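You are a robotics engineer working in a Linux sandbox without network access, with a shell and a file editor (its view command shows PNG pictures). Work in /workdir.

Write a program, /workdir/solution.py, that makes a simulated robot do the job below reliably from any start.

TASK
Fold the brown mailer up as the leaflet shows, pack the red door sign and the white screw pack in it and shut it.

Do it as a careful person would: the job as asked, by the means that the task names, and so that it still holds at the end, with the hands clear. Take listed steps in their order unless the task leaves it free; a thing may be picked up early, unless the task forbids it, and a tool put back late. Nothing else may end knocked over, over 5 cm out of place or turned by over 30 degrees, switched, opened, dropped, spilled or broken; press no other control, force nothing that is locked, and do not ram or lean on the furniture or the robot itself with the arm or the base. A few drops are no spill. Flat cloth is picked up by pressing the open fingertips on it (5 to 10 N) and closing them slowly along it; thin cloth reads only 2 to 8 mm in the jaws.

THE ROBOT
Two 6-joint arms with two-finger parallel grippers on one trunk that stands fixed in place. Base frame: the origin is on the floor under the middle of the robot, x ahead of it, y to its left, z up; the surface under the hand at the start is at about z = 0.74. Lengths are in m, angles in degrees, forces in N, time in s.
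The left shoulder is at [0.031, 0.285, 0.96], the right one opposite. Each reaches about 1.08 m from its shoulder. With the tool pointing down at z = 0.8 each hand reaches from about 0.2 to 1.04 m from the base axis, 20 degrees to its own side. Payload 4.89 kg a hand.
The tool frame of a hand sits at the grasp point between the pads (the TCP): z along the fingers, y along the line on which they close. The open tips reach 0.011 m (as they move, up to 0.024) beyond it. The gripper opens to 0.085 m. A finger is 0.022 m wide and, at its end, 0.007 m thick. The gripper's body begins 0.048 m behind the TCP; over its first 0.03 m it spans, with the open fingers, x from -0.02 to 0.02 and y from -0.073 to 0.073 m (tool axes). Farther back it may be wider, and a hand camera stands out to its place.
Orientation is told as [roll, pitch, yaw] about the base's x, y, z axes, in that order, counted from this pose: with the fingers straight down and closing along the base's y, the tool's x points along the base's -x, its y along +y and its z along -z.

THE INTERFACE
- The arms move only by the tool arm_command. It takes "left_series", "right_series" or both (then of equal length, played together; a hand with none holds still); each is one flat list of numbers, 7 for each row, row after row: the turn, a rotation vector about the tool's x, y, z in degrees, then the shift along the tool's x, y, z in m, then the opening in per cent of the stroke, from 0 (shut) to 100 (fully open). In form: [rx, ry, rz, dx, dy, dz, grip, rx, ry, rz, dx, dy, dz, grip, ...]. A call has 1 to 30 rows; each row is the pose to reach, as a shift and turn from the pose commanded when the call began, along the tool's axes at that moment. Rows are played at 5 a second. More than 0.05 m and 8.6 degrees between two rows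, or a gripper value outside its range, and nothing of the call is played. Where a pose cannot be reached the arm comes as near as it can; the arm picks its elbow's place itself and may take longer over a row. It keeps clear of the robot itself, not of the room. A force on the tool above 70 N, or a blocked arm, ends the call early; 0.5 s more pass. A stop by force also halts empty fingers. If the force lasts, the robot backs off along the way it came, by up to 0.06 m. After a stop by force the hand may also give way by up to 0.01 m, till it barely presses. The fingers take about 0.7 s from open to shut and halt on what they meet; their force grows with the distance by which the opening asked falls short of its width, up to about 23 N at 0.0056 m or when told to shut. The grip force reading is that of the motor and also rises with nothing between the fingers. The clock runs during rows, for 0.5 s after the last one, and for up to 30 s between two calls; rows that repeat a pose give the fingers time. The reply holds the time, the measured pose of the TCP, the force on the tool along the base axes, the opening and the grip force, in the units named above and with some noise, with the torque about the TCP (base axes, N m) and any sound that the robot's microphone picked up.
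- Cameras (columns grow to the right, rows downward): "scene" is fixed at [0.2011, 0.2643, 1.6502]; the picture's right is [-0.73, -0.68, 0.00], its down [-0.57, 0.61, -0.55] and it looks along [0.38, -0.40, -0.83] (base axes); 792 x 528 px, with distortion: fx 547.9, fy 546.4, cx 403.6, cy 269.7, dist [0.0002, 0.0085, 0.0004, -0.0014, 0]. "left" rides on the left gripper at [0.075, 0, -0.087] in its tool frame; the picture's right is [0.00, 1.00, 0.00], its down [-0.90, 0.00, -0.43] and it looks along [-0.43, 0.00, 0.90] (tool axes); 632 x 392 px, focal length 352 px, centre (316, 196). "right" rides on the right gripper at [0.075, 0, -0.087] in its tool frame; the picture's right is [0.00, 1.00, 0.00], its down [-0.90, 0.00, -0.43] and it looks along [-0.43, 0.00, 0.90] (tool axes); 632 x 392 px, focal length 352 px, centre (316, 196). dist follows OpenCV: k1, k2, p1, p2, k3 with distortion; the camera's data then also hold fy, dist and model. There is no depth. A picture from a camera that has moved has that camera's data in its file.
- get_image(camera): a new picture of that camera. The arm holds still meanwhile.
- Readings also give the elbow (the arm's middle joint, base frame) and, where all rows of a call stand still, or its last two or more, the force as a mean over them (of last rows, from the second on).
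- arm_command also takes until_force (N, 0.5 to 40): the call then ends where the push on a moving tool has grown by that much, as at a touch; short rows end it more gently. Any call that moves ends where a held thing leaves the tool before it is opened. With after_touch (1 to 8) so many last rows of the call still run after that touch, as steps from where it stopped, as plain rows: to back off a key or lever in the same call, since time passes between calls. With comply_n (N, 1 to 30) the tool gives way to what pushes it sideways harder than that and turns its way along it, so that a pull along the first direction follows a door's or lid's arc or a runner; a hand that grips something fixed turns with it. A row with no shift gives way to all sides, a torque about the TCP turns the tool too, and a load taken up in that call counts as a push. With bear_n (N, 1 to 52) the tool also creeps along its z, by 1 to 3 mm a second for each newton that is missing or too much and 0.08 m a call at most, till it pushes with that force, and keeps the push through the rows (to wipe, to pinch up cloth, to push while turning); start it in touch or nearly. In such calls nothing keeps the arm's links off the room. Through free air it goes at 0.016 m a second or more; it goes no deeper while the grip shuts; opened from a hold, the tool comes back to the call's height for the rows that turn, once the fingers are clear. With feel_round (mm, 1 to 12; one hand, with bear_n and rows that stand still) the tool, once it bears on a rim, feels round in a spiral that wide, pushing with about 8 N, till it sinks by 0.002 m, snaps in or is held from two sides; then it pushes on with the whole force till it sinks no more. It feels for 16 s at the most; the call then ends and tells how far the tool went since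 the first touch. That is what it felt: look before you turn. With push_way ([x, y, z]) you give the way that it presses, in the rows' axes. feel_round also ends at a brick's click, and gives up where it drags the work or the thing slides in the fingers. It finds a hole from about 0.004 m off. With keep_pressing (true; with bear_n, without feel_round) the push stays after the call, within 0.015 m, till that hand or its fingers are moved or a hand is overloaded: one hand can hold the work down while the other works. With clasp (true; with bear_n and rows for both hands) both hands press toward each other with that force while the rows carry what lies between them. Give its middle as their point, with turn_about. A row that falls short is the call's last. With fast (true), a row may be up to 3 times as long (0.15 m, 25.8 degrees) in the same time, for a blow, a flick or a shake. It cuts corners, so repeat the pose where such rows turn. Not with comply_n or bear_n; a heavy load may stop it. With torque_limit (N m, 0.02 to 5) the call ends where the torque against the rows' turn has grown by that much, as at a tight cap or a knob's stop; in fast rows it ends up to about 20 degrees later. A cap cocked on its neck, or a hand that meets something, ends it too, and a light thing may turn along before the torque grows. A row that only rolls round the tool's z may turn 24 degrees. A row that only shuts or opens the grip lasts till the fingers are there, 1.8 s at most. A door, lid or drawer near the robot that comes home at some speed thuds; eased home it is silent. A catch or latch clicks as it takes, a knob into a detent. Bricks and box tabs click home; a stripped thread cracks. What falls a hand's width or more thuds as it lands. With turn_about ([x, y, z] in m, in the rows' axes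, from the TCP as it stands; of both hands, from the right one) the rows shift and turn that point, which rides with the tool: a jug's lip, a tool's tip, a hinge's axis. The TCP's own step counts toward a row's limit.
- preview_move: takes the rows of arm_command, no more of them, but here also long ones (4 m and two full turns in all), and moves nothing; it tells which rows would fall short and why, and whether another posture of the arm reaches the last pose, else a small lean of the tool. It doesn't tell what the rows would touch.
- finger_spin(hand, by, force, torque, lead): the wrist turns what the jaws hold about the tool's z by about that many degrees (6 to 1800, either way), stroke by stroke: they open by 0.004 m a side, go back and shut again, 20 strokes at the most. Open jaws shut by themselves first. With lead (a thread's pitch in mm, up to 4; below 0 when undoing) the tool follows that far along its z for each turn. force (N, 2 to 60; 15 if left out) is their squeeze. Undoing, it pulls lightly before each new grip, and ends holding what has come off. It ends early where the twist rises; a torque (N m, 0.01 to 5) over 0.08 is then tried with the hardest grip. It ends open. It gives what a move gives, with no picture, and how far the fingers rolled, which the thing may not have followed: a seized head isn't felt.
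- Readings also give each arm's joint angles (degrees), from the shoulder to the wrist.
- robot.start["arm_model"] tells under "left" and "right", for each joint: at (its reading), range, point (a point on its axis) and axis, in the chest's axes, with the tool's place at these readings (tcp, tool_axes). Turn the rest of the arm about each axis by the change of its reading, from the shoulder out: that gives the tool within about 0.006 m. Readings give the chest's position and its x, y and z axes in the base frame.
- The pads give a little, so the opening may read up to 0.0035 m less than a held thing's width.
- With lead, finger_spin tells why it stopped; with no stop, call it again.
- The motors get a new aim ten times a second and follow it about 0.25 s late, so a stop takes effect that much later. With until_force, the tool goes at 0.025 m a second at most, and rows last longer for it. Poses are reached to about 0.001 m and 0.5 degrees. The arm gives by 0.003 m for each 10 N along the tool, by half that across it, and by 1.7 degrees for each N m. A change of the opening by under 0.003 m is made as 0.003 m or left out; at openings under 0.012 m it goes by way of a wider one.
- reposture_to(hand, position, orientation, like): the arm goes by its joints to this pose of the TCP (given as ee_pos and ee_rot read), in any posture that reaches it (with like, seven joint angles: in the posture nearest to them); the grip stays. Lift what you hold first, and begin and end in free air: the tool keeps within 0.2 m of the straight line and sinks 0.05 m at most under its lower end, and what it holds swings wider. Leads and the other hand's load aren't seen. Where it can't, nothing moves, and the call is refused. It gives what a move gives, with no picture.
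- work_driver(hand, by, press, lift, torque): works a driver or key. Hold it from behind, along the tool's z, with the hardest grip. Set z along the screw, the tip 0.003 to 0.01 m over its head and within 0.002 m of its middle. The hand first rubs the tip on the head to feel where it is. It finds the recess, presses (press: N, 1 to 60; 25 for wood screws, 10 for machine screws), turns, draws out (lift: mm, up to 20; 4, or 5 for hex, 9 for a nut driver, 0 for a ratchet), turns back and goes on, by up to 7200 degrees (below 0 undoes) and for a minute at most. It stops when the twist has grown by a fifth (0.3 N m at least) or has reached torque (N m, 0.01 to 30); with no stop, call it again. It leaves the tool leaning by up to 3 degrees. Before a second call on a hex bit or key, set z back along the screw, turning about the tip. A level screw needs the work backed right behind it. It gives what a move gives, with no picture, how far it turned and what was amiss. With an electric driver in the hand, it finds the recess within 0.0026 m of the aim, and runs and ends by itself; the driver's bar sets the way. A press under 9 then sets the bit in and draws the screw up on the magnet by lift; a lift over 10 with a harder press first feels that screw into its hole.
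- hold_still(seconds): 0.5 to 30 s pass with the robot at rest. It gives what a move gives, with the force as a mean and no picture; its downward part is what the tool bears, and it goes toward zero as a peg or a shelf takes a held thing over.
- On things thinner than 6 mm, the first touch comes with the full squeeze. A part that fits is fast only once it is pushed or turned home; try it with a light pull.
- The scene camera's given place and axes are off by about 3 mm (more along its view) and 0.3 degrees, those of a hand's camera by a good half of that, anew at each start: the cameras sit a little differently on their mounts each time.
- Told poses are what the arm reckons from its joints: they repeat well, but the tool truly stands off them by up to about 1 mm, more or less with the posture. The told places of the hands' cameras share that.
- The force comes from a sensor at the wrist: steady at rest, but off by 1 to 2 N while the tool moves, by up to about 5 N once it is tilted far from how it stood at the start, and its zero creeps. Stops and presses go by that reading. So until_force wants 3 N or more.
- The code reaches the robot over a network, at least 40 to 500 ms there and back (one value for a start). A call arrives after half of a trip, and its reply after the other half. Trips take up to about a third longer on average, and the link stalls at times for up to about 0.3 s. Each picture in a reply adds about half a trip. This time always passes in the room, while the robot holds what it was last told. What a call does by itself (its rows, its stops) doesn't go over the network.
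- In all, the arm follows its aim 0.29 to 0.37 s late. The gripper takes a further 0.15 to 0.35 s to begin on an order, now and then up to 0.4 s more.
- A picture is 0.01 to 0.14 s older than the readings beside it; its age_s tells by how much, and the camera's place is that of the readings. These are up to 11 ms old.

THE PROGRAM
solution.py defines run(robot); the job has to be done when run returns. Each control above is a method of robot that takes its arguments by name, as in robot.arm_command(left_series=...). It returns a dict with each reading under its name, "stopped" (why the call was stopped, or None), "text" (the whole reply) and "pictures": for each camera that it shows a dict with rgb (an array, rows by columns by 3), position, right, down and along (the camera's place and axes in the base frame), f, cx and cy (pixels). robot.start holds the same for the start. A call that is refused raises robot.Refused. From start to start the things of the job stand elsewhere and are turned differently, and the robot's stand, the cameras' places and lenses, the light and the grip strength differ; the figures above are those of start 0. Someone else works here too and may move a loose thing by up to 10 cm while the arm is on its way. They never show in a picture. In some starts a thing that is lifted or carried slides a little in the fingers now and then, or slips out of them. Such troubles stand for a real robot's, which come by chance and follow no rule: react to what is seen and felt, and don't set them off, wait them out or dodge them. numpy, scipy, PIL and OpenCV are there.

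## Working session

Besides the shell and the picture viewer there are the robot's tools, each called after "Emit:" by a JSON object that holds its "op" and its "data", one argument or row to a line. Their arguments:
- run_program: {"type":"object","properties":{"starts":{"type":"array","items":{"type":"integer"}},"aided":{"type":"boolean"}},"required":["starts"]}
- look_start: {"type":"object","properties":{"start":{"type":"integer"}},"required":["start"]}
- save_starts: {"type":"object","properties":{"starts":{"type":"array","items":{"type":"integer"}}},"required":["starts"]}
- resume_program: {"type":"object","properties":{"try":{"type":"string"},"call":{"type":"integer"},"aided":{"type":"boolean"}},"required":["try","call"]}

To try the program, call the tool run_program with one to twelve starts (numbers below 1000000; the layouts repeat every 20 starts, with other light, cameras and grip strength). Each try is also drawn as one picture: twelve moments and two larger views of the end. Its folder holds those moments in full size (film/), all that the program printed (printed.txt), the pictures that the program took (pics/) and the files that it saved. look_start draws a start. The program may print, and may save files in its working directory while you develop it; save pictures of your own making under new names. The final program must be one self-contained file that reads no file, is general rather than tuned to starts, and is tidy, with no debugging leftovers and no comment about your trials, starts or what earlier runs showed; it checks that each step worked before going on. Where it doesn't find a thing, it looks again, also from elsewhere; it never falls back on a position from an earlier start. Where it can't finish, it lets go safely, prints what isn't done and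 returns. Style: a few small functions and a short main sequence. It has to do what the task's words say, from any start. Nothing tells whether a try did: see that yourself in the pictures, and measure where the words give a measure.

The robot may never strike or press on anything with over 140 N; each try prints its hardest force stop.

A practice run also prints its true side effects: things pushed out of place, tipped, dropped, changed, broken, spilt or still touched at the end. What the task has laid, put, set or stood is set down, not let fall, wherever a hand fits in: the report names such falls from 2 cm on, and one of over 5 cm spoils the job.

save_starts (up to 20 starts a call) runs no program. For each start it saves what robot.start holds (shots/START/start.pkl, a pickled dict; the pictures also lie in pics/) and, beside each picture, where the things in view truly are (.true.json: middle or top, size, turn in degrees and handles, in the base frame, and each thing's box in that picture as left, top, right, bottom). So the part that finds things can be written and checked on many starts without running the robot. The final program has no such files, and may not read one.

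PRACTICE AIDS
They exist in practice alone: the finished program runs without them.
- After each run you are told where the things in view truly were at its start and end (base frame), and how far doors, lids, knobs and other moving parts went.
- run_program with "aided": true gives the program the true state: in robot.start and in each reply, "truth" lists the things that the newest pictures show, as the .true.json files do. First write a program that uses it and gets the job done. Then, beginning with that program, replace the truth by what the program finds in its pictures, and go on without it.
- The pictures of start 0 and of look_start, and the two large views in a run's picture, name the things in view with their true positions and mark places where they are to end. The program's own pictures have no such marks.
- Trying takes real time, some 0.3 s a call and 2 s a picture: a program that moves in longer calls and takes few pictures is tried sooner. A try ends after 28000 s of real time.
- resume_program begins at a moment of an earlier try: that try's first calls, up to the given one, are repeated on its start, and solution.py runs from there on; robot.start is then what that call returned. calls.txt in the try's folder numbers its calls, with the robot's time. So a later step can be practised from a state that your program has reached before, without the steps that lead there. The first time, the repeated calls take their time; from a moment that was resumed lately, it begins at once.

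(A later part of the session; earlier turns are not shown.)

```bash
cd /workdir; ls runs | tail -12; cat dev/mk.sh; cat dev/lg.sh; wc -l dev/*.py solution.py
```

```text
042_start0
042_start1
042_start13
042_start4
042_start5
042_start8
043_start8
044_start8
045_start13
045_start4
045_start5
045_start8
#!/bin/bash
# usage: mk.sh parts...
cd /workdir/dev; cat a_core.py b_model.py "$@" z_dbg.py > ../solution.py; python3 -m py_compile ../solution.py && wc -l ../solution.py
#!/bin/bash
# compact log of the newest run (or $1)
d=${1:-$(ls -d /workdir/runs/* | tail -1)}; [ -d "$d" ] || d=$(ls -d /workdir/runs/$1*|head -1)
sed -E 's/ t[0-9]+//; s/\.0([],] ?)/\1/g' $d/log.txt | cut -c1-220; tail -2 $d/printed.txt
   150 dev/a_core.py
    59 dev/b_model.py
   245 dev/c_vision.py
    84 dev/check.py
   299 dev/d_steps.py
   284 dev/d_steps_v1.py
   286 dev/d_try.py
    59 dev/dry.py
    25 dev/e1.py
    91 dev/e_main.py
    24 dev/lib0.py
    77 dev/lib1.py
    47 dev/m_truth.py
    22 dev/r1.py
    22 dev/r2.py
     9 dev/r3.py
    18 dev/r4.py
    14 dev/rect.py
    14 dev/t1.py
    21 dev/t10.py
    22 dev/t11.py
    31 dev/t12.py
    11 dev/t13.py
    10 dev/t14.py
    24 dev/t15.py
    12 dev/t16.py
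    23 dev/t2.py
    27 dev/t3.py
    11 dev/t4.py
    16 dev/t5.py
     8 dev/t6.py
    12 dev/t7.py
    16 dev/t8.py
    27 dev/t9.py
     6 dev/tmp_a.py
     8 dev/tmp_b.py
     9 dev/v1.py
    16 dev/vis0.py
    20 dev/vis1.py
    19 dev/vis2.py
    30 dev/vis3.py
    16 dev/vis4.py
    12 dev/vis5.py
    68 dev/z_dbg.py
   912 solution.py
  3216 total
```

```bash
cd /workdir/dev; cat a_core.py b_model.py
```

```text
"""Fold a roll-end mailer, pack a door sign and a screw pack in it and shut it.

Lengths are in mm and angles in degrees. The mailer's frame has its origin on the table under the
middle of the mailer's floor: u runs to the right, v toward the lid, h up. Azimuths count from +u.
A `side` is +1 for the right hand and -1 for the left; moves are written for the right and mirrored.
"""
import re
from collections import namedtuple
from contextlib import contextmanager
from itertools import chain

import cv2
import numpy as np
from scipy import ndimage, optimize
from scipy.spatial.transform import Rotation

HAND = {1: "right", -1: "left"}
TABLE = 740               # height of the table
CARD = 2.7                # thickness of the card
MID = CARD / 2            # height of the creases' axes over the table


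class Failed(Exception):
    """A step did not work and cannot be made good."""


def vec(*a):
    return np.array(a, float)


def sin(deg):
    return np.sin(np.radians(deg))


def cos(deg):
    return np.cos(np.radians(deg))


def turn(axis, deg):
    return Rotation.from_rotvec(np.asarray(axis, float) * deg, degrees=True).as_matrix()


def yawed(deg):
    return turn((0, 0, 1), deg)


def heading(az):
    return vec(cos(az), sin(az), 0)


# ---------------------------------------------------------------- moving the hands

def tip_reach(gap):
    """How far the fingertips stand beyond the TCP at this opening."""
    return 23.8 - 0.95 * (56.9 - np.sqrt(57.15 ** 2 - (gap / 2 - 5) ** 2))


def attitude(out=0, back=0, cam=-90):
    """Tool axes with the wrist leaning toward +u by `out` and toward +v by `back`, the camera at azimuth `cam`."""
    return turn((-back, out, 0), 1) @ np.c_[heading(cam), heading(cam - 90), (0, 0, -1)]


class Frame:
    """A place and turn on the table."""

    def __init__(self, x, y, z, yaw):
        self.origin, self.yaw, self.axes = vec(x, y, z), yaw, yawed(yaw)

    def world(self, p):
        return np.asarray(p, float) @ self.axes.T + self.origin

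    def local(self, p):
        return (p - self.origin) @ self.axes

    def pose(self, side, point, axes, gap=0, at=(0, 0)):
        """TCP pose that puts the spot `at` (tool x, y) of the fingertips' plane on `point`."""
        mirror = np.diag([side, 1, 1])
        tcp = np.asarray(point, float) - axes @ vec(*at, tip_reach(gap))
        return self.world(mirror @ tcp), self.axes @ mirror @ axes @ np.diag([1, side, 1]), gap


class Arms:
    """Plays waypoints (TCP, axes, opening) and keeps track of the commanded poses."""

    def __init__(self, robot):
        self.robot, self.reading, self.heard = robot, robot.start, ""
        self.aim = {s: self.measured(s) for s in HAND}

    def measured(self, side):
        r, hand = self.reading, HAND[side]
        axes = Rotation.from_euler("xyz", r[hand + "_ee_rot"], degrees=True).as_matrix() @ np.diag([-1, 1, -1])
        return vec(*r[hand + "_ee_pos"]) * 1000, axes, float(np.clip(r[hand + "_width"] * 1000, 0, 85))

    def force(self, side):
        return vec(*self.reading[HAND[side] + "_force"])

    def rows(self, paths, step):
        """Cut the hands' waypoints into rows that are played together."""
        last, rows = {s: self.aim[s] for s in paths}, {s: [] for s in paths}
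        for k in range(max(map(len, paths.values()))):
            goal = {s: path[min(k, len(path) - 1)] for s, path in paths.items()}
            spin = {s: Rotation.from_matrix(last[s][1].T @ goal[s][1]).as_rotvec(degrees=True) for s in paths}
            n = int(np.ceil(max(max(np.linalg.norm(goal[s][0] - last[s][0]) / step, np.linalg.norm(spin[s]) / 8, 0.5)
                                for s in paths)))
            for s in paths:
                (p, axes, gap), (p1, _, gap1) = last[s], goal[s]
                rows[s] += [(p + (p1 - p) * t, axes @ turn(spin[s], t), gap + (gap1 - gap) * t)
                            for t in np.arange(1, n + 1) / n]
            last = goal
        return rows

    def move(self, paths, step=40, **options):
        """Move the hands {side: waypoints} by at most `step` a row; tells why the move was stopped, if it was."""
        rows = self.rows(paths, step)
        for first in range(0, len(rows[next(iter(rows))]), 30):
            series = {}
            for s in rows:
                p0, axes0, _ = self.aim[s]
                series[HAND[s] + "_series"] = [
                    float(x) for p, axes, gap in rows[s][first:first + 30]
                    for x in (*Rotation.from_matrix(axes0.T @ axes).as_rotvec(degrees=True),
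                              *(axes0.T @ (p - p0) / 1000), np.clip(gap / 0.85, 0, 100))]
                self.aim[s] = rows[s][first:first + 30][-1]
            self.reading = self.robot.arm_command(**series, **options)
            DBG.reply(self, rows)  #DBG
            self.heard += "".join(re.findall("heard: .*", self.reading["text"]))
            why = self.reading["stopped"]
            if "out of reach" in self.reading["text"]:
                why = "a place is out of reach"
            if why:
                meant, self.aim = self.aim, {s: self.measured(s)[:2] + self.aim[s][2:] for s in HAND}
                if "until_force" in options and self.reading["stopped"]:
                    return why
                if "left the tool" not in why:
                    raise Failed("a move was stopped: " + why)
                done = first + np.argmin(sum(np.linalg.norm([p - self.aim[s][0] for p, _, _ in rows[s][first:first + 30]],
                                                            axis=1) for s in rows))
                return self.move({s: rows[s][done:] if s in rows else [meant[s]] for s in HAND}, step * 1.01, **options)
        return None

    def go(self, side, *waypoints, **options):
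        return self.move({side: waypoints}, **options)

    def shifted(self, side, shift, gap=None):
        p, axes, old_gap = self.aim[side]
        return p + shift, axes, old_gap if gap is None else gap

    def wait(self, seconds):
        self.reading = self.robot.hold_still(seconds=seconds)
        DBG.reply(self, {})  #DBG


# ---------------------------------------------------------------- the mailer's shape

def both_halves(outline):
    return outline + [(-u, v) for u, v in outline[::-1]]


def build_panels():
    """Panels of the blank, parents first: name -> (parent, point of its crease, azimuth it extends to, outline)."""
    ear = [(95, 62), (145, 62), (148.5, 66), (148.5, 99), (123, 113), (95, 115)]
    panels = {
        "floor": (None, (0, 0), 0, both_halves([(98.3, -59), (98.3, 59)])),
        "front": ("floor", (0, -59), -90, both_halves([(5, -107), (12, -117.6), (95, -117.6), (95, -59)])),
        "back": ("floor", (0, 59), 90, both_halves([(95, 59), (95, 118)])),
        "lid": ("back", (0, 118), 90, both_halves([(87, 118), (87, 232.4)])),
        "tuck": ("lid", (0, 232.4), 90, both_halves([(82.5, 232.4), (82, 266), (76, 279), (64, 284.6)]))}
    for side, hand in HAND.items():
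        for name, parent, u, outline in (
                ("front ear", "front", 95, [(u, -v) for u, v in ear]),
                ("back ear", "back", 95, ear),
                ("wing", "lid", 87, [(87, 120), (97, 122), (108, 128), (120, 140), (131, 157), (136.5, 168),
                                     (136.5, 208), (87, 226)]),
                ("outer", "floor", 98.3, [(98.3, -59.5), (157.4, -59.5), (157.4, 59.5), (98.3, 59.5)]),
                ("top", hand + " outer", 157.4, [(157.4, -57), (164.1, -57), (164.1, 57), (157.4, 57)]),
                ("inner", hand + " top", 164.1, [(164.1, -56.5), (220, -53.5), (220, 53.5), (164.1, 56.5)])):
            panels[hand + " " + name] = (parent, (side * u, 0), 90 - 90 * side, [(side * a, b) for a, b in outline])
    return panels


PANELS = build_panels()


def placed_panels(folds):
    """Turn and shift of each panel in the mailer's frame, for these fold angles."""
    placed = {None: (np.eye(3), np.zeros(3))}
    for name, (parent, crease, az, _) in PANELS.items():
        axes, shift = placed[parent]
        fold, pivot = turn(heading(az - 90), folds.get(name, 0)), vec(*crease, MID)
        placed[name] = axes @ fold, shift + axes @ (pivot - fold @ pivot)
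    del placed[None]
    return placed


def faces(box, folds):
    """Outlines of both faces of every panel, in the base frame."""
    return [box.world(np.array([(*p, h) for p in PANELS[name][3]]) @ axes.T + shift)
            for name, (axes, shift) in placed_panels(folds).items() for h in (0, CARD)]


Thing = namedtuple("Thing", "name length width height span cam")   # span: what the jaws close on; cam: see attitude
SIGN = Thing("door sign", 130, 52, 16, 52, 0)
PACK = Thing("screw pack", 60, 40, 17, 60, -90)


def corners(place, thing, h=0, band=(-0.5, 0.5)):
    """Corners of a thing's outline at height h, or of a band along it."""
    u, (v0, v1) = thing.length / 2, thing.width * vec(*band)
    return place.world([(-u, v0, h), (u, v0, h), (u, v1, h), (-u, v1, h)])
```

```bash
cd /workdir/dev; cat c_vision.py
```

```text
# ---------------------------------------------------------------- seeing

def filled(shape, outlines):
    mask = np.zeros(shape, np.uint8)
    for outline in outlines:
        cv2.fillPoly(mask, [np.round(outline * 16).astype(np.int32)], 1, shift=4)
    return mask


def sampled(image, pixels):
    return ndimage.map_coordinates(image, (pixels[..., 1], pixels[..., 0]), order=1)


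class View:
    """A hand camera's picture as maps of evidence: +1 where a colour is, -1 where it is not, 0 under the gripper."""

    def __init__(self, picture, side, gap, error):
        self.side, self.focal, self.centre = side, picture["f"], vec(picture["cx"], picture["cy"])
        self.told = vec(*picture["position"]) * 1000, np.c_[picture["right"], picture["down"], picture["along"]]
        self.mount(error)
        red, green, blue = np.log(cv2.GaussianBlur(picture["rgb"].astype(np.float32), (0, 0), 0.8) + 4).transpose(2, 0, 1)
        fingers = vec((2, 215), (48, 225), (55, 283), (130, 295), (290, 400), (0, 400)) + (gap * 1.45, 0)
        self.clear = 1.0 - filled(red.shape, [fingers * (s, 1) + (self.centre[0], 0) for s in (1, -1)] if gap > 5 else
                                  [np.r_[fingers, fingers[::-1] * (-1, 1)] + (self.centre[0], 0)])
        lit = (self.clear > 0) & (green > np.percentile(green, 90) - 0.8)
        grey = lit & (red - blue < np.percentile((red - blue)[lit], 45))
        ruddy, yellow = red - green - np.median((red - green)[grey]), green - blue - np.median((green - blue)[grey])
        self.warmth = np.clip(ruddy + yellow, -0.1, 0.45)
        card = np.clip((ruddy + yellow - 0.21) / 0.07, -1, 1)
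        card[(ruddy - yellow > 0.15) | (yellow - ruddy > 0.33)] = -1
        reds = cv2.morphologyEx(np.uint8((ruddy - yellow > 0.15) & (ruddy > 0.15)), cv2.MORPH_OPEN, np.ones((3, 3)))
        blots = cv2.findContours(reds * np.uint8(self.clear), cv2.RETR_EXTERNAL, cv2.CHAIN_APPROX_SIMPLE)[0]
        self.card = card * self.clear
        self.red = (filled(red.shape, map(cv2.convexHull, blots)) * 2.0 - 1) * self.clear
        self.teal = np.clip((np.minimum(yellow + 0.2, 0) - ruddy - 0.25) / 0.1, -1, 1) * self.clear
        self.pale = np.clip(blue - np.median(blue[lit]), -0.3, 0.3) / 2 * self.clear

    def mount(self, error):
        """Correct the camera's told place by a shift along its axes and a turn about them."""
        position, axes = self.told
        self.position, self.axes = position + axes @ error[:3], axes @ turn(error[3:], 1)

    def pixels(self, points):
        p = (points - self.position) @ self.axes
        return self.centre + self.focal * p[..., :2] / np.maximum(p[..., 2:], 1)


class Plan:
    """A square grid on a level plane, on which pictures and shapes are compared as a camera sees them."""

    def __init__(self, middle, cell, cells):
        self.middle, self.cell, self.cells = middle, cell, cells

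    def points(self, margin=0):
        steps = np.arange(-self.cells - margin, self.cells + margin + 1) * self.cell
        return self.middle + np.dstack(np.meshgrid(steps, steps, 0))

    def evidence(self, view, image, margin=0):
        return sampled(image, view.pixels(self.points(margin))).astype(np.float32)

    def shadow(self, view, outlines):
        rays = [outline - view.position for outline in outlines]
        hits = [view.position + ray * (self.middle[2] - view.position[2]) / np.minimum(ray[:, 2:], -1) for ray in rays]
        return filled((2 * self.cells + 1,) * 2, [(hit - self.middle)[:, :2] / self.cell + self.cells for hit in hits])


def match(views, layers, start, plan, reach, turns):
    """Shift and turn `start` to where its `layers` {evidence: outlines} best cover the pictures.

    Gives the score, that frame, and the share of the first layer that was seen there."""
    margin, best = int(reach / plan.cell), (-np.inf,)
    seen = [{kind: plan.evidence(view, getattr(view, kind), margin) for kind in layers(start)} for view in views]
    for yaw in start.yaw + np.asarray(turns):
        scores, shapes = 0, []
        for view, evidence in zip(views, seen):
            for kind, outlines in layers(Frame(*start.origin, yaw)).items():
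                shape = np.float32(plan.shadow(view, outlines))
                fringe = cv2.dilate(shape, np.ones((5, 5))) - shape
                scores += cv2.matchTemplate(np.dstack((evidence[kind], np.maximum(evidence[kind], 0))),
                                            np.dstack((shape, -0.5 * fringe)), cv2.TM_CCORR)
                shapes.append((evidence[kind], shape))
        _, score, _, (i, j) = cv2.minMaxLoc(scores)
        if score > best[0]:
            share = max((image[j:, i:][:len(shape), :len(shape)] * shape).sum() / max(shape.sum(), 1)
                        for image, shape in shapes[::len(evidence)])
            best = score, Frame(*start.origin + vec(i - margin, j - margin, 0) * plan.cell, yaw), share
    return best


def find_thing(views, thing, around, reach):
    """Place of the sign or the pack within `reach` of a frame, or None."""
    def layers(place):
        if thing is SIGN:
            return {"red": [corners(place, thing, h) for h in (0, thing.height / 2, thing.height)]}
        return {"teal": [corners(place, thing, thing.height, (-0.5, -0.25))],
                "pale": [corners(place, thing, thing.height, (-0.25, 0.5))]}
    place = around
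    for cell, reach, turns in ((4, reach, range(0, 360, 10)), (2, 12, range(-12, 13, 3)), (1, 4, range(-3, 4))):
        plan = Plan(place.origin + (0, 0, thing.height), cell, int(thing.length * 0.7 / cell))
        _, place, share = match(views, layers, place, plan, reach, turns)
    return place if share > 0.3 else None


def find_mailer(views, box, before, expected, reach, turns):
    """Rough place and fold angles of the mailer, whose panels may have gone from `before` to `expected`; or None."""
    def slid(box, folds, reach, turns):
        return *match(views, lambda frame: {"card": faces(frame, folds)}, box, Plan(box.origin, 4, 85), reach, turns), folds
    states = [before, {**before, **expected}] if expected else [before]
    _, box, _, folds = max((slid(box, folds, reach, turns) for folds in states), key=lambda found: found[0])
    _, box, share, _ = slid(box, folds, 40, range(-4, 5, 2))
    plan = Plan(box.origin, 2, 170)
    seen = [plan.evidence(view, view.card) for view in views]

    def score(folds):
        return (sum((plan.shadow(view, faces(box, folds)) * evidence).sum() for view, evidence in zip(views, seen))
                - 1.5 * sum(abs(folds.get(name, 0) - angle) for name, angle in expected.items()))
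    for name in list(expected) * 2:
        angles = np.linspace(before.get(name, 0), expected[name], 9)
        folds = max(({**folds, name: angle} for angle in angles), key=score)
    return (box, folds) if share > 0.4 else None


def free_depth(views, box):
    """How far ahead the table is free: up to the leaflet, which is known by its brown drawings."""
    plan = Plan(box.origin + (360, 0, 0), 4, 60)
    drawn = sum(ndimage.binary_opening(plan.evidence(view, view.card) > 0.5, np.ones((3, 3)))
                & ~ndimage.binary_dilation(plan.shadow(view, faces(box, {})), iterations=4) for view in views)
    return plan.points()[drawn > 0, 0].min(initial=box.origin[0] + 420) - 30


def rim_points(box, folds):
    """Points every few mm along the panels' edges, and the edges' directions there."""
    outlines = faces(box, folds)
    starts = np.concatenate(outlines)
    edges = np.concatenate([np.roll(outline, -1, 0) for outline in outlines]) - starts
    counts = np.round(np.linalg.norm(edges, axis=1) / 5.07).astype(int)
    index = np.repeat(np.arange(len(counts)), counts)
    shares = np.concatenate([(np.arange(n) + 0.5) / n for n in counts])
    return starts[index] + edges[index] * shares[:, None], edges[index] / np.linalg.norm(edges[index], axis=1)[:, None]


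def silhouette_edges(view, box, folds, reach):
    """Which rim points lie on the mailer's silhouette, its normals there, and where the picture shows the edge."""
    points, along = rim_points(box, folds)
    pixels = view.pixels(points)
    normals = (view.pixels(points + along) - pixels)[:, ::-1] * (1, -1)
    normals /= np.linalg.norm(normals, axis=1)[:, None] + 1e-9
    mask = filled(np.multiply(view.card.shape, 3), [view.pixels(outline) * 3 for outline in faces(box, folds)])

    def across(steps):
        return pixels[:, None] + normals[:, None] * vec(*steps)[:, None]
    normals *= np.where(sampled(mask, across([0.7]) * 3), -1, 1)
    inside = sampled(mask, across((-3, -0.7, 0.7, 2, 4)) * 3)
    steps = np.arange(-reach - 2, reach + 2.1, 0.5)
    profile = sampled(view.warmth, across(steps))
    drop = profile[:, :-8] + profile[:, 2:-6] - profile[:, 6:-2] - profile[:, 8:]
    peak = np.argmax(drop * (1 - 0.3 * (steps[4:-4] / reach) ** 2), axis=1)
    slope = np.maximum(-np.diff(profile), 0) * (np.abs(np.arange(len(steps) - 1) - peak[:, None] - 3.5) < 4)
    offset = (slope * (steps[1:] - 0.25)).sum(1) / (slope.sum(1) + 1e-9)
    good = ((inside == (1, 1, 0, 0, 0)).all(1) & (drop.max(1) > 0.25)
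            & (sampled(view.clear, across((-4, 4))) > 0.9).all(1))
    return good, normals[good], (pixels + normals * offset[:, None])[good]


def fit_mailer(views, box, folds, loose, calibrate=False):
    """Refine the mailer's place and its `loose` angles, and the cameras' mounts if asked, on the silhouette's edges."""
    start = vec(*box.origin[:2], box.yaw, *[folds.get(name, 0) for name in loose], *[0] * 12 * calibrate)
    doubt = vec(100, 100, 50, *[3] * len(loose), *[0.5, 0.5, 0.5, 0.05, 0.05, 0.05] * 2 * calibrate)

    def state(x):
        for view in views if calibrate else ():
            view.mount(x[-12:-6] if view.side > 0 else x[-6:])
        return Frame(x[0], x[1], box.origin[2], x[2]), {**folds, **dict(zip(loose, x[3:]))}

    def misfit(x, edges):
        points = rim_points(*state(x))[0]
        return np.concatenate([((view.pixels(points[good]) - found) * normals).sum(1)
                               for view, (good, normals, found) in zip(views, edges)])
    x = start
    for reach in (14, 10, 7, 5, 3, 3):
        edges = [silhouette_edges(view, *state(x), reach) for view in views]
        errors = misfit(x, edges)
        slopes = np.array([(misfit(x + step, edges) - errors) / 0.01 for step in np.eye(len(x)) * 0.01]).T
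        change = np.zeros(len(x))
        for _ in range(5):
            weighted = slopes.T / (1 + (4 * (errors + slopes @ change) / reach) ** 2)
            change = np.linalg.solve(weighted @ slopes + np.diag(doubt ** -2), (start - x) / doubt ** 2 - weighted @ errors)
        x = x + change
    return *state(x), {1: x[-12:-6], -1: x[-6:]}


class Job:
    """The arms, and what the hands' cameras have shown of the mailer, the sign and the pack."""

    def __init__(self, robot):
        self.robot, self.arms = robot, Arms(robot)
        self.box, self.folds, self.depth = Frame(480, 0, TABLE, -90), {}, None
        self.mounts, self.views, self.places = dict.fromkeys(HAND, np.zeros(6)), [], {}

    def view(self, side):
        reply = self.robot.get_image(camera=HAND[side])
        DBG.picture(reply, side, self)  #DBG
        return View(reply["pictures"][HAND[side]], side, self.arms.measured(side)[2], self.mounts[side])

    def views_over(self, middle, point=(185, 20, 305), axes=attitude(10, 12)):
        """Raise the hands, take them to both sides of a place on the table and take their pictures."""
        self.arms.move({side: [self.arms.shifted(side, vec(0, 0, max(TABLE + 100 - self.arms.aim[side][0][2], 0))),
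                               *[Frame(*middle, -90).pose(side, point, axes)] * 3] for side in HAND})
        return [self.view(side) for side in HAND]

    def search(self, name, find):
        """What `find` makes of the latest pictures or, failing that, of pictures from elsewhere."""
        elsewhere = (self.views_over((x, 0, TABLE), (u, 20, 305)) for x in (520, 420, 620) for u in (380, 185))
        for views in chain([self.views], elsewhere):
            found = find(views)
            if found:
                self.views = views
                return found
        raise Failed("the %s is nowhere to be seen" % name)

    def look(self, expected, reach=110, turns=range(-40, 41, 5)):
        """Measure the mailer's place and folds after a step that should have left the `expected` angles."""
        self.views, self.places = self.views_over(self.box.origin), {}
        box, folds = self.search("mailer", lambda views: find_mailer(views, self.box, self.folds, expected, reach, turns))
        loose = sorted({*expected, *(name for name in ("front", "back", "lid", "tuck") if name in folds)})
        self.box, self.folds, _ = fit_mailer(self.views, box, folds, loose)
        DBG.looked('look', self, loose)  #DBG

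    def survey(self):
        """Find the flat mailer, true the cameras by seeing it from more sides, and see how much room there is."""
        self.look({}, 300, range(-180, 180, 5))
        turned = self.views_over(self.box.origin, (150, 60, 340), attitude(8, 0, 0))
        DBG.extra(self)  #DBG
        self.look({})
        self.box, _, self.mounts = fit_mailer(self.views + turned, self.box, {}, [], calibrate=True)
        self.depth = free_depth(turned, self.box)
        DBG.looked('calibrated depth %.0f' % self.depth, self, [])  #DBG

    def place(self, thing):
        if thing not in self.places:
            self.places[thing] = self.search(thing.name, lambda views: find_thing(views, thing, self.box, 600))
            DBG.thing(self, thing, self.places[thing])  #DBG
        return self.places[thing]
```

```bash
cd /workdir/dev; cat d_steps.py e_main.py z_dbg.py
```

```text
# ---------------------------------------------------------------- folding

def on_arc(crease, az, radius, angle):
    """Point on the outer face of a panel that extends toward `az` when flat and is folded by `angle`."""
    return (vec(*crease, MID) + heading(az) * (radius * cos(angle) + MID * sin(angle))
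            + vec(0, 0, radius * sin(angle) - MID * cos(angle)))


def let_go(job, side, wider):
    """Open a hand somewhat and draw it back along its own axis."""
    arms = job.arms
    arms.go(side, *[arms.shifted(side, 0, min(arms.measured(side)[2] + wider, 85))] * 4)
    arms.go(side, arms.shifted(side, -arms.aim[side][1][:, 2] * 70), step=12)


@contextmanager
def held_down(job, side, point, axes, gap, force, way_in=(0, 0, 100), spot=11):
    """Press the card on the table with one hand while the other works."""
    arms, box = job.arms, job.box

    def at(offset):
        return box.pose(side, vec(*point) + offset, axes, gap, (spot, 0))
    arms.go(side, at(way_in), at((0, 0, 8)))
    free = arms.force(side)
    arms.go(side, at((0, 0, 0)), at((0, 0, -force / 2.6)), step=4)
    DBG.show("hold", job)  #DBG
    if (arms.force(side) - free)[2] < force / 2:
        raise Failed("the holding hand does not bear on the card")
    try:
        yield
    except Failed:
        let_go(job, -side, 35)
        raise
    finally:
        arms.go(side, at((0, 0, -5)), at((0, 0, 8)), at(way_in), step=25)


def push_until(job, side, way, force, reach, step):
    """Creep along `way` till the push has grown to `force`; gives the distance gone."""
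    arms, gone, push = job.arms, 0, 0
    free = arms.force(side)
    while push < 0.85 * force:
        stride = step if push < 2 else np.clip((force - push) / 3.5, 0.5, 3)
        gone += stride
        if gone > reach:
            raise Failed("nothing was felt where it should be")
        arms.go(side, arms.shifted(side, way * stride))
        push = (free - arms.force(side)) @ way
    return gone


def kink(job, side, crease, az, radius, facing, top, push):
    """Lift a flat panel by the grip of a pad on its edge that looks toward `facing`, so that it stays raised."""
    arms, rim, gap = job.arms, heading(facing), 56
    axes = attitude(8 * cos(facing), 8 * sin(facing), 0 if facing else -90)

    def at(out, angle, lift):
        point = on_arc(crease, az, radius, angle) + turn(heading(az - 90), angle) @ rim * out + vec(0, 0, lift)
        return job.box.pose(side, point, axes, gap, (0, np.sign(axes[:, 1] @ rim) * gap / 2))
    inward = -job.box.axes @ (rim * (side, 1, 1))
    arms.go(side, *[at(4, 0, lift) for lift in (100, 20, 8, 3, 2, 2)])
    free = arms.force(side)
    floor = 2 - push_until(job, side, vec(0, 0, -1), 1.8, 5, 0.8)
    out, angle = 4 - push_until(job, side, inward, push, 14, 2), 0
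    DBG.show("edge", job)  #DBG
    for goal in top * vec(0.05, 0.12, 0.22, 0.35, 0.55, 0.78, 1):
        felt = (free - arms.force(side)) @ (inward * cos(angle) - vec(0, 0, sin(angle)))
        if felt < 3:
            raise Failed("the edge slipped off the pad")
        out -= np.clip((push + 2 - felt) / 5, -0.5, 1)
        arms.go(side, *[at(out, a, floor) for a in np.linspace(angle, goal, 4)[1:]])
        angle = goal
        DBG.show("kink%d" % angle, job)  #DBG
    arms.go(side, at(out + 8, top - 8, 0), at(out + 18, top - 20, 0), at(out + 18, top - 20, 40), step=10)
    DBG.show("released", job)  #DBG


def sweep(job, side, way_in, way_out, step=10):
    """Fold a panel far over along these poses and give the crease time to take its set."""
    job.arms.go(side, *way_in, step=step)
    DBG.show("swept", job)  #DBG
    job.arms.wait(6)
    job.arms.go(side, *way_out, step=1.5 * step)
    DBG.show("released", job)  #DBG


def slide(job, goal):
    """Press on both side flaps and draw the mailer over the table."""
    def both(share, h):
        frame = Frame(*job.box.origin + (goal.origin - job.box.origin) * share, job.box.yaw + (goal.yaw - job.box.yaw) * share)
        return {side: frame.pose(side, (175, 0, CARD + h), attitude(15, 0, 0), 85, (11, 0)) for side in HAND}
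    for step, stations in ((40, [both(0, 120), both(0, 8)]), (4, [both(0, 0), both(0, -4)]),
                           (8, [both(share, -4) for share in np.linspace(0, 1, 9)]), (10, [both(1, 30)])):
        job.arms.move({side: [station[side] for station in stations] for side in HAND}, step)
        DBG.show('slide', job)  #DBG
    job.box = goal


def raise_front(job, side):
    def at(angle, radius=44):
        lean = attitude(np.interp(angle, (60, 120), (0, 18)), np.interp(angle, (60, 120), (-28, -21.4)))
        return job.box.pose(side, on_arc((43, -59), -90, radius, angle), lean, 0, (-11, 0))
    with held_down(job, -side, (0, 21, CARD), attitude(31, -16), 0, 50, (40, -60, 55)):
        job.arms.go(side, job.box.pose(side, (120, -110, 180), attitude(0, -8, -45), 56))
        if job.folds.get("front", 0) < 20:
            kink(job, side, (43, -59), -90, 58.6, -90, 57, 12.5)
        job.arms.go(side, job.box.pose(side, (43, -140, 70), attitude(0, -28), 0, (-11, 0)), at(10, 80))
        sweep(job, side, [at(a) for a in (17, 30, 50, 70, 90, 110, 130, 142, 152)], [at(a) for a in (135, 115, 95, 70)])
        job.arms.go(side, job.box.pose(side, (130, -110, 140), attitude(10, -15)))


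def lift_tuck(job, side):
    with held_down(job, -side, (10, 122, CARD), attitude(32, -8.5, -15), 85, 40):
        kink(job, side, (0, 232.4), 90, 52.2, 90, 57, 11.5)
        job.arms.go(side, job.box.pose(side, (170, 220, 150), attitude(0, 0, 0), 56))


def raise_back(job, side):
    """Get under the raised tuck flap, lift the lid by it, then push nearer to the crease to fold the back wall far over."""
    def at(angle, radius=209):
        return job.box.pose(side, on_arc((20, 59), 90, radius, angle), attitude(0, np.interp(angle, (60, 120), (18, 12))), 0, (11, 0))
    over = [at(a) for a in (70, 85, 100, 112, 126)] + [at(130, 170), at(130, 95), at(140, 95), at(150, 95)]
    with held_down(job, -side, (180, 0, CARD), attitude(20, 0, 0), 85, 38):
        job.arms.go(side, job.box.pose(side, (100, 240, 150), attitude()), at(14, 237), at(3, 227))
        sweep(job, side, [at(a) for a in (1, 10, 20, 30, 42, 55)] + over, over[::-1], 14)
        job.arms.go(side, job.box.pose(side, (200, 140, 250), attitude()))


def fold_ear(job, side, end):
    """Fold the front (`end` -1) or back (+1) ear of a side in. It is pushed low down, or the wall would give way."""
    outs, backs = ((50, 48, 42, 21), (0, 0, 0, -21)) if end > 0 else ((18, 32, 40, 24), (-18, -15, 0, 14))

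    def at(angle, h, radius=40):
        out, back, off = (np.interp(angle, (0, 45, 90, 155), values) for values in (outs, backs, (12, 11, 6, 11)))
        point = vec(95, 59 * end, h) + radius * heading(-end * angle) + off * heading(end * (90 - angle))
        return job.box.pose(side, point, attitude(out, back))
    job.arms.go(side, at(-15, 90, 100), at(-25, 30, 72), at(-25, 12))
    sweep(job, side, [at(a, np.interp(a, (100, 148), (12, 8))) for a in (0, 20, 40, 60, 80, 100, 120, 135, 148)],
          [at(a, 8) for a in (135, 120, 100, 80, 60)])
    job.arms.go(side, at(60, 50, 70))


def fold_ears(job, side):
    with held_down(job, -side, (180, 0, CARD), attitude(20, 0, 0), 85, 38):
        for end in (1, -1):
            fold_ear(job, side, end)


def roll_side(job, side):
    """Raise a side wall, roll its inner wall over the ears and press it down till the tabs are in their slots."""
    arms, box = job.arms, job.box

    def tip(u, h, lean, gap, tilt=7):
        """Pose by the lowest corner of the finger that is nearer to the mailer's middle."""
        return box.pose(side, (u, tilt - 15, h), turn((0, 1, 0), lean) @ attitude(0, -tilt), gap, (11, gap / 2))

    def palm(h, lean, gap, u=95):
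        """Pose by the lowest edge of the palm, which presses on the wall's ridge."""
        axes = turn((0, 1, 0), lean) @ attitude(0, -38)
        return box.pose(side, (u, -30 + 0.2 * max(64 - h, 0), h) + axes[:, 2] * (49 + tip_reach(gap)), axes, gap, (17, 0))
    with held_down(job, -side, (28, 3, CARD), attitude(13, -16, -45), 0, 34, (30, -60, 130)):
        if job.folds.get(HAND[side] + " outer", 0) < 20:
            kink(job, side, (161, 0), 0, 59, 0, 75, 9.5)
        arms.go(side, tip(235, 90, 30, 0), tip(226, 9, 30, 0))
        arms.go(side, tip(200, 11, 30, 0), tip(181, 29, 30, 0), tip(168, 49, 30, 0), tip(149, 66, 30, 0), tip(129, 77, 30, 80),
                tip(107, 84, 30, 80, 15), tip(84, 83, 30, 80, 25), tip(66, 77, 30, 80, 33), tip(58, 67, 28, 80, 38), step=8)
        arms.go(side, tip(58, 65, 26, 47, 38), tip(57, 54, 22, 48, 38), tip(60, 44, 18, 46, 38), tip(66, 35, 14, 39, 38),
                tip(74, 29, 9, 30, 38), tip(82, 25, 4, 20, 38), step=4)
        DBG.show('roll', job)  #DBG
        arms.go(side, palm(67, 4, 17, 94), *[palm(66, 0, 0)] * 4, step=3)
        DBG.show('shut', job)  #DBG
        loose = [palm(63, 0, 14, 99.5)] * 3 + [palm(50, 0, 14, 99.5)] * 4
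        firm = [palm(50, 0, 0)] * 4 + [palm(42, 0, 0)] * 6
        for press in [loose, firm, [palm(61, 0, 0)] * 2] * 4:
            arms.go(side, *press, step=3)
            DBG.show('press', job)  #DBG
            if arms.heard.count("click") >= 2:
                break
        else:
            raise Failed("the tabs did not click into their slots")
        arms.go(side, *[palm(58, 0, 14, 97)] * 4, palm(70, 0, 26), step=6)
        arms.go(side, palm(150, 4, 26, 100))


def on_lid(lid, point):
    """Place of a point (u, v, along the lid) of the upright lid when the lid is folded by `lid`."""
    return vec(0, 59, 60.4) + turn((1, 0, 0), lid) @ point


def on_tuck(lid, tuck, u, along, off):
    """Place of the point `off` outside the tuck flap's middle plane and `along` from its crease."""
    return on_lid(lid, vec(u, 0, 114.4) + turn((1, 0, 0), tuck) @ vec(0, off, along))


def floor_held(job, side):
    return held_down(job, side, (14, -10, CARD), attitude(7, -23), 0, 38, (10, -42, 100))


def wall_held(job, side, force):
    """Press on the outer edge of a side wall, which leaves the lid free."""
    return held_down(job, side, (99.6, -15, 61.8), attitude(25, 0, 0), 0, force, (30, 0, 60), -4)


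def fold_wing(job, side):
    def at(angle, radius=43, along=52):
        out, back, off, lid = (np.interp(angle, (0, 45, 90, 135, 175), values) for values in (
            (50, 48, 42, 28, 15), (0, 0, -10, -32, -45), (12, 11, 6, 8, 8), (7, 12, 8, 1, -3)))
        point = vec(87, 0, along) + radius * heading(-angle) + off * heading(90 - angle)
        return job.box.pose(side, on_lid(lid, point), attitude(out, back))
    with floor_held(job, -side):
        job.arms.go(side, job.box.pose(side, (220, 60, 170), attitude(40)), at(-22, 90), at(-25))
        sweep(job, side, [at(a) for a in (0, 20, 40, 60, 80, 100, 120, 140, 157)], [at(a) for a in (140, 120, 100, 80, 60)])
        job.arms.go(side, at(60, 100, 90))


def fold_tuck(job, side):
    """Take the tuck flap by its faces, bend it and with it lean the lid back, out of the way of the packing."""
    def at(lid, tuck, gap, along=20):
        return job.box.pose(side, on_tuck(lid, tuck, 30, along, 0), attitude(0, -lid - tuck, 0), gap)
    with wall_held(job, -side, 30):
        job.arms.go(side, at(3, 27, 80, 110), at(3, 27, 80))
        job.arms.go(side, *[at(3, 27, 0)] * 5)
        DBG.show('pinched', job)  #DBG
        sweep(job, side, [at(3 - 55 * t, 27 + 83 * t, 0) for t in np.linspace(0, 1, 7)[1:]],
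              [at(-42, 88, 0), at(-30, 62, 0), *[at(-30, 62, 60)] * 4, at(-30, 62, 60, 90)])


def carry(job, thing, goal, way):
    """Pick a thing up, take it along `way` (places in the goal's frame) and set it down at the goal's origin."""
    arms, place = job.arms, job.place(thing)
    side = 1 if place.origin[1] < job.box.origin[1] else -1

    def at(frame, h, gap, v=0):
        ways = [Frame(*frame.world((0, v, 0)), frame.yaw + half).pose(side, (0, 0, h), attitude(0, 0, thing.cam), thing.span)
                for half in (0, 180)]
        return max(ways, key=lambda pose: pose[1][:, 0] @ (-1, -side, 0))[:2] + (gap,)

    def check_grip():
        DBG.show('grip', job)  #DBG
        if abs(arms.measured(side)[2] - thing.span) > 5:
            raise Failed("the %s is not in the fingers" % thing.name)
    arms.go(side, at(place, 110, 85), at(place, 30, 85))
    if arms.go(side, at(place, 6, 85), step=5, until_force=8):
        raise Failed("the fingers came down on something")
    arms.go(side, *[at(place, 6, 0)] * 5)
    check_grip()
    arms.go(side, at(place, 20, 0), at(place, way[0][1], 0), *[at(goal, h, 0, v) for v, h in way], step=25)
    check_grip()
    meant, along = Frame(*goal.world((0, 0, way[-1][1] - 6)), goal.yaw), arms.aim[side][1][:, 0]
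    held = find_thing([job.view(side)], thing, meant, 40) or meant
    DBG.held(job, thing, meant, held, along)  #DBG
    goal = Frame(*goal.origin - along * (along @ (held.origin - meant.origin)), goal.yaw)
    arms.go(side, at(goal, way[-1][1], 0), at(goal, 20, 0), step=25)
    arms.go(side, at(goal, 4.5, 0), step=3, until_force=4)
    DBG.show('down', job)  #DBG
    arms.go(side, *[arms.shifted(side, 0, thing.span + 6)] * 4)
    arms.go(side, at(goal, 30, thing.span + 6), *[at(goal, h, thing.span + 6, v) for v, h in way[::-1]], step=15)


def drag(job, thing, v):
    """Press a fingertip on a thing that lies in the mailer and draw it to `v`."""
    start = job.box.local(job.place(thing).origin)
    side = 1 if start[0] > 10 else -1

    def at(point, h):
        return job.box.pose(side, (side * point[0], point[1], h), attitude(0, -12), 0, (11, 0))
    with wall_held(job, -side, 20):
        job.arms.go(side, at(start, 100), *[at(start, 38)] * 2)
        push_until(job, side, vec(0, 0, -1), 8, 28, 3)
        DBG.show('on it', job)  #DBG
        job.arms.go(side, job.arms.shifted(side, job.box.axes @ (vec(0, v, 0) - start)), step=4)
        DBG.show('drawn', job)  #DBG
        job.arms.go(side, at((0, v - 4), 30), at((0, -10), 100), step=15)


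def shut_lid(job, side):
    """Close the lid with one finger on it and one on its tuck flap, which is bent in behind the front wall."""
    arms, box = job.arms, job.box

    def by_tuck(lid, tuck, off):
        return box.pose(side, on_tuck(lid, tuck, -30, 33, off), attitude(0, lid / 2, 0), 49, (0, 24.5))

    def by_lid(lid, lean=0, gap=60, off=MID):
        return box.pose(side, on_lid(lid, vec(-30, off, 81.4)), attitude(0, lean, 0), gap, (0, -gap / 2))

    def by_both(lid, tuck):
        return by_lid(lid, 90 - lid - tuck / 2, 2 * (33 * cos(tuck / 2) + MID * sin(tuck / 2)))
    with wall_held(job, -side, 38):
        arms.go(side, box.pose(side, (30, 40, 260), attitude(0, -15, 0), 49), by_tuck(-30, 62, 50), by_tuck(-34, 62, 20))
        arms.go(side, by_tuck(-25, 62, 12), by_tuck(-5, 66, 6), by_tuck(10, 76, 3), by_both(22, 90), by_both(35, 90),
                by_both(45, 90), *[by_both(48, 110)] * 4, step=8)
        DBG.show('lid48', job)  #DBG
        arms.go(side, by_both(58, 110), by_both(64, 110), *[by_both(68.5, 110)] * 2, step=5)
        DBG.show('lid68', job)  #DBG
        arms.go(side, by_lid(70, -25, 55), by_lid(76, -10), by_lid(83), by_lid(88), by_lid(94), step=4)
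        DBG.show('lid94', job)  #DBG
        arms.wait(5)
        arms.go(side, by_lid(90, off=5), by_lid(90, off=80), step=15)

# ---------------------------------------------------------------- the job

def attempt(job, name, action, done, folds=None, tries=3):
    """Do a step, and again while the cameras do not show it done. `folds` are the angles that it should leave."""
    for _ in range(tries):
        if done():
            return
        DBG.log('==', name)  #DBG
        try:
            action()
        except Failed as trouble:
            print("%s: %s" % (name, trouble))
            DBG.log('FAILED', trouble)  #DBG
            for side in HAND:
                let_go(job, side, 6)
        job.look(folds or {})
    if not done():
        raise Failed("could not " + name)


def fold(job, name, action, side, folds, slack=20):
    """A step that is done when the panels stand within `slack` of these angles."""
    attempt(job, name, lambda: action(job, side),
            lambda: all(abs(job.folds.get(panel, 0) - angle) < slack for panel, angle in folds.items()), folds)


def place_mailer(job, x, y):
    goal = Frame(x, y, TABLE, -90)
    attempt(job, "set the mailer square", lambda: slide(job, goal),
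            lambda: np.linalg.norm(job.box.origin - goal.origin) < 15 and abs(job.box.yaw - goal.yaw) < 4, tries=5)


def make_room(job):
    """Choose the y for the work between the sign and the pack, and set either aside if it lies too near."""
    right, left = sorted((SIGN, PACK), key=lambda thing: job.place(thing).origin[1])
    low, high = corners(job.place(right), right)[:, 1].max(), corners(job.place(left), left)[:, 1].min()
    y = np.clip(min((low + high) / 2, high - 262), -100, 80)
    for thing in (SIGN, PACK):
        x, old_y, z = job.place(thing).origin
        goal = Frame(x, y + np.sign(old_y - y) * 310, z, 0)
        attempt(job, "set the %s aside" % thing.name, lambda: carry(job, thing, goal, ((0, 25),)),
                lambda: np.abs(corners(job.place(thing), thing)[:, 1] - y).min() > 255)
    return y


def fold_mailer(job):
    y = make_room(job)
    worker = 1 if y < 0 else -1
    place_mailer(job, max(min(430, job.depth - 340), job.box.origin[0] - 100, 365), y)
    fold(job, "lift the tuck flap", lift_tuck, worker, {"tuck": 30})
    fold(job, "raise the back wall", raise_back, worker, {"back": 85, "lid": 5})
    place_mailer(job, np.clip(job.depth - 200, 505, 535), y)
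    fold(job, "raise the front wall", raise_front, worker, {"front": 85})
    for side, hand in HAND.items():
        fold(job, "fold the %s ears in" % hand, fold_ears, side, {hand + " front ear": 88, hand + " back ear": 88})
    for side, hand in HAND.items():
        job.arms.heard = ""
        attempt(job, "lock the %s wall" % hand, lambda: roll_side(job, side), lambda: job.arms.heard.count("click") >= 2,
                {hand + " outer": 90, hand + " top": 88, hand + " inner": 92, "front": 89, "back": 89})
    for side, hand in HAND.items():
        fold(job, "fold the %s wing" % hand, fold_wing, side, {hand + " wing": 98})
    fold(job, "fold the tuck flap", fold_tuck, -1, {"lid": -27, "tuck": 62})


def lies_within(job, thing, half_width, least_v):
    u, v, _ = job.box.local(corners(job.place(thing), thing)).T
    return np.abs(u).max() < half_width and least_v < v.min() and v.max() < 64


def pack(job, thing, set_at, draw_to, least_v):
    """Set a thing down in the mailer (at v, h) and, if need be, draw it clear of the flaps and of the next thing's place."""
    v, h = set_at
    attempt(job, "pack the " + thing.name,
            lambda: carry(job, thing, Frame(*job.box.world((0, v, h)), job.box.yaw), ((-70 - v, 86 - h), (0, 82 - h))),
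            lambda: lies_within(job, thing, 95, -64), tries=5)
    attempt(job, "draw the %s to its place" % thing.name, lambda: drag(job, thing, draw_to),
            lambda: lies_within(job, thing, 84, least_v))


def run(robot):
    job = Job(robot)
    try:
        job.survey()
        fold_mailer(job)
        pack(job, SIGN, (1, 11), 28, -4)
        pack(job, PACK, (-26, CARD), -22, -51)
        fold(job, "shut the lid", shut_lid, -1, {"lid": 90, "tuck": 90}, 6)
    except (Failed, robot.Refused) as trouble:
        print("Not done: %s." % trouble)


class Debug:
    """practice only"""
    T = {}; seen = []; job = None; last = {}
    NAMES = {'front wall':'front','back wall':'back','tuck flap':'tuck','lid':'lid'}
    def log(s,*a):
        with open('log.txt','a') as f: print(*a,file=f)
    def short(s,n):
        n=n.replace('brown mailer ','')
        return s.NAMES.get(n,n.replace(' lid wing',' wing').replace(' wall top',' top').replace(' wall',''))
    def upd(s,r):
        if 'truth' in r:
            for t in r['truth']: s.T[s.short(t['name'])]=t
            s.seen=[s.short(t['name']) for t in r['truth']]
    def reply(s,arms,rows):
        s.upd(arms.reading)
        ex=[l[:150] for l in arms.reading['text'].split('\n') if not l.startswith(('clock','left_','right_','chest','left joints','right joints')) and 'as much as was asked' not in l and 'so far' not in l]
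        if ex: s.log('   !',ex)
    def folds(s): return {n:s.T[n]['now'] for n in s.seen if 'now' in s.T[n]}
    def frame(s):
        m=s.T['brown mailer']; c=vec(*m['centre'])*1000; yaw=m['yaw']
        ns=[n for n in s.seen if n in PANELS and PANELS[n][0]=='floor' and n in s.T]
        pl=placed_panels({n:t['now'] for n,t in s.T.items() if 'now' in t})
        CEN={'front':(0,-59),'back':(0,59),'lid':(0,118),'tuck':(0,232.4)}
        for sd,h in HAND.items(): CEN.update({h+' outer':(sd*98.3,0),h+' top':(sd*157.4,0),h+' inner':(sd*164.1,0),h+' front ear':(sd*95,-89.2),h+' back ear':(sd*95,89.2)})
        P=[vec(0,0,0)];Q=[c]
        for n in s.seen:
            if n in CEN and (PANELS[n][0]=='floor' or PANELS[n][0] in s.seen) and abs(s.T[n]['pivot'][2]-.7415)<.002:
                P.append(pl[n][0]@vec(*CEN[n],MID)+pl[n][1]);Q.append(vec(*s.T[n]['pivot'])*1000)
        P=np.array(P)@[1,1j,0];Q=np.array(Q)@[1,1j,0]
        if len(P)>2:
            y=np.degrees(np.angle(((Q-Q.mean())*np.conj(P-P.mean())).sum())); yaw=float(np.clip(y,yaw-.5,yaw+.5))
        o=(Q-P*np.exp(1j*np.radians(yaw))).mean()
        return Frame(o.real,o.imag,740,yaw)
    pics=[]; n=0; NM={'door sign':'red door sign','screw pack':'white screw pack'}; both=[]
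    def picture(s,r,side,job):
        s.upd(r); s.pics.append((side,r['pictures'][HAND[side]],job.arms.measured(side)[2])); s.both=s.both+s.seen
    def save(s,tag,job):
        import pickle
        s.n+=1; s.seen=list(set(s.both)); f=s.frame() if 'brown mailer' in s.T else job.box
        pickle.dump(dict(tag=tag,pics=s.pics,box=(*f.origin,f.yaw),T=dict(s.T),est=(*job.box.origin,job.box.yaw),folds=job.folds,mounts=job.mounts,t=job.arms.reading['clock']),open('look_%02d.pkl'%s.n,'wb')); s.pics=[]; s.both=[]
    def extra(s,job):
        job.views_over(job.box.origin,(170,30,190),attitude(10,0,-45))
    def looked(s,tag,job,loose):
        if s.pics: s.save(tag,job)
        s.show('%d:%s'%(s.n,tag),job,False)
        s.log('   box',job.box.origin[:2].round(1),round(job.box.yaw,1),' '.join('%s=%.0f'%(''.join(w[0] for w in n.split()) if ' ' in n else n,job.folds[n]) for n in loose))
    def thing(s,job,thing,p):
        t=s.T.get(s.NM[thing.name]); o=''
        if t: o='err %s tilt %s z %s'%((p.origin[:2]-vec(*t['centre'][:2])*1000).round(),t['tilt'],t['foot_top_z'])
        s.log('   ',thing.name,job.box.local(p.origin)[:2].round(),round(p.yaw-job.box.yaw),o)
    def held(s,job,thing,meant,held,along):
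        s.save('held',job); t=s.T.get(s.NM[thing.name]); o=''
        if t: o='true %.1f tilt %s'%(along@(vec(*t['centre'])*1000-meant.origin),t['tilt'])
        s.log('%d:held'%s.n,held is not meant,'%.1f'%(along@(held.origin-meant.origin)),o)
    def show(s,tag,job,hands=True):
        f=job.box; a=job.arms; o=[tag,'t%.0f'%a.reading['clock']]
        if hands:
            for sd in (-1,1):
                p,R,g=a.measured(sd); o.append('%s%s F%s g%.1f'%(HAND[sd][0].upper(),f.local(p+R[:,2]*tip_reach(g)).round(1).tolist(),(a.force(sd)@f.axes).round(1).tolist(),g))
        if 'brown mailer' not in s.T: return s.log(' '.join(o).replace(', ',','))
        t=s.frame(); o.append('| d%s %.1f%s'%(f.local(t.origin)[:2].round(1).tolist(),t.yaw-f.yaw,' TILT%s'%s.T['brown mailer']['tilt'] if s.T['brown mailer']['tilt'] else ''))
        o.append(' '.join('%s=%.0f'%(''.join(w[0] for w in n.split()) if ' ' in n else n,v) for n,v in sorted(s.folds().items()) if abs(v)>0.9 and abs(v-s.last.get(n,999))>0.6)); s.last={**s.last,**{n:v for n,v in s.folds().items() if abs(v-s.last.get(n,999))>0.6}}
        s.log(' '.join(o).replace(', ',','))


DBG = Debug()
```

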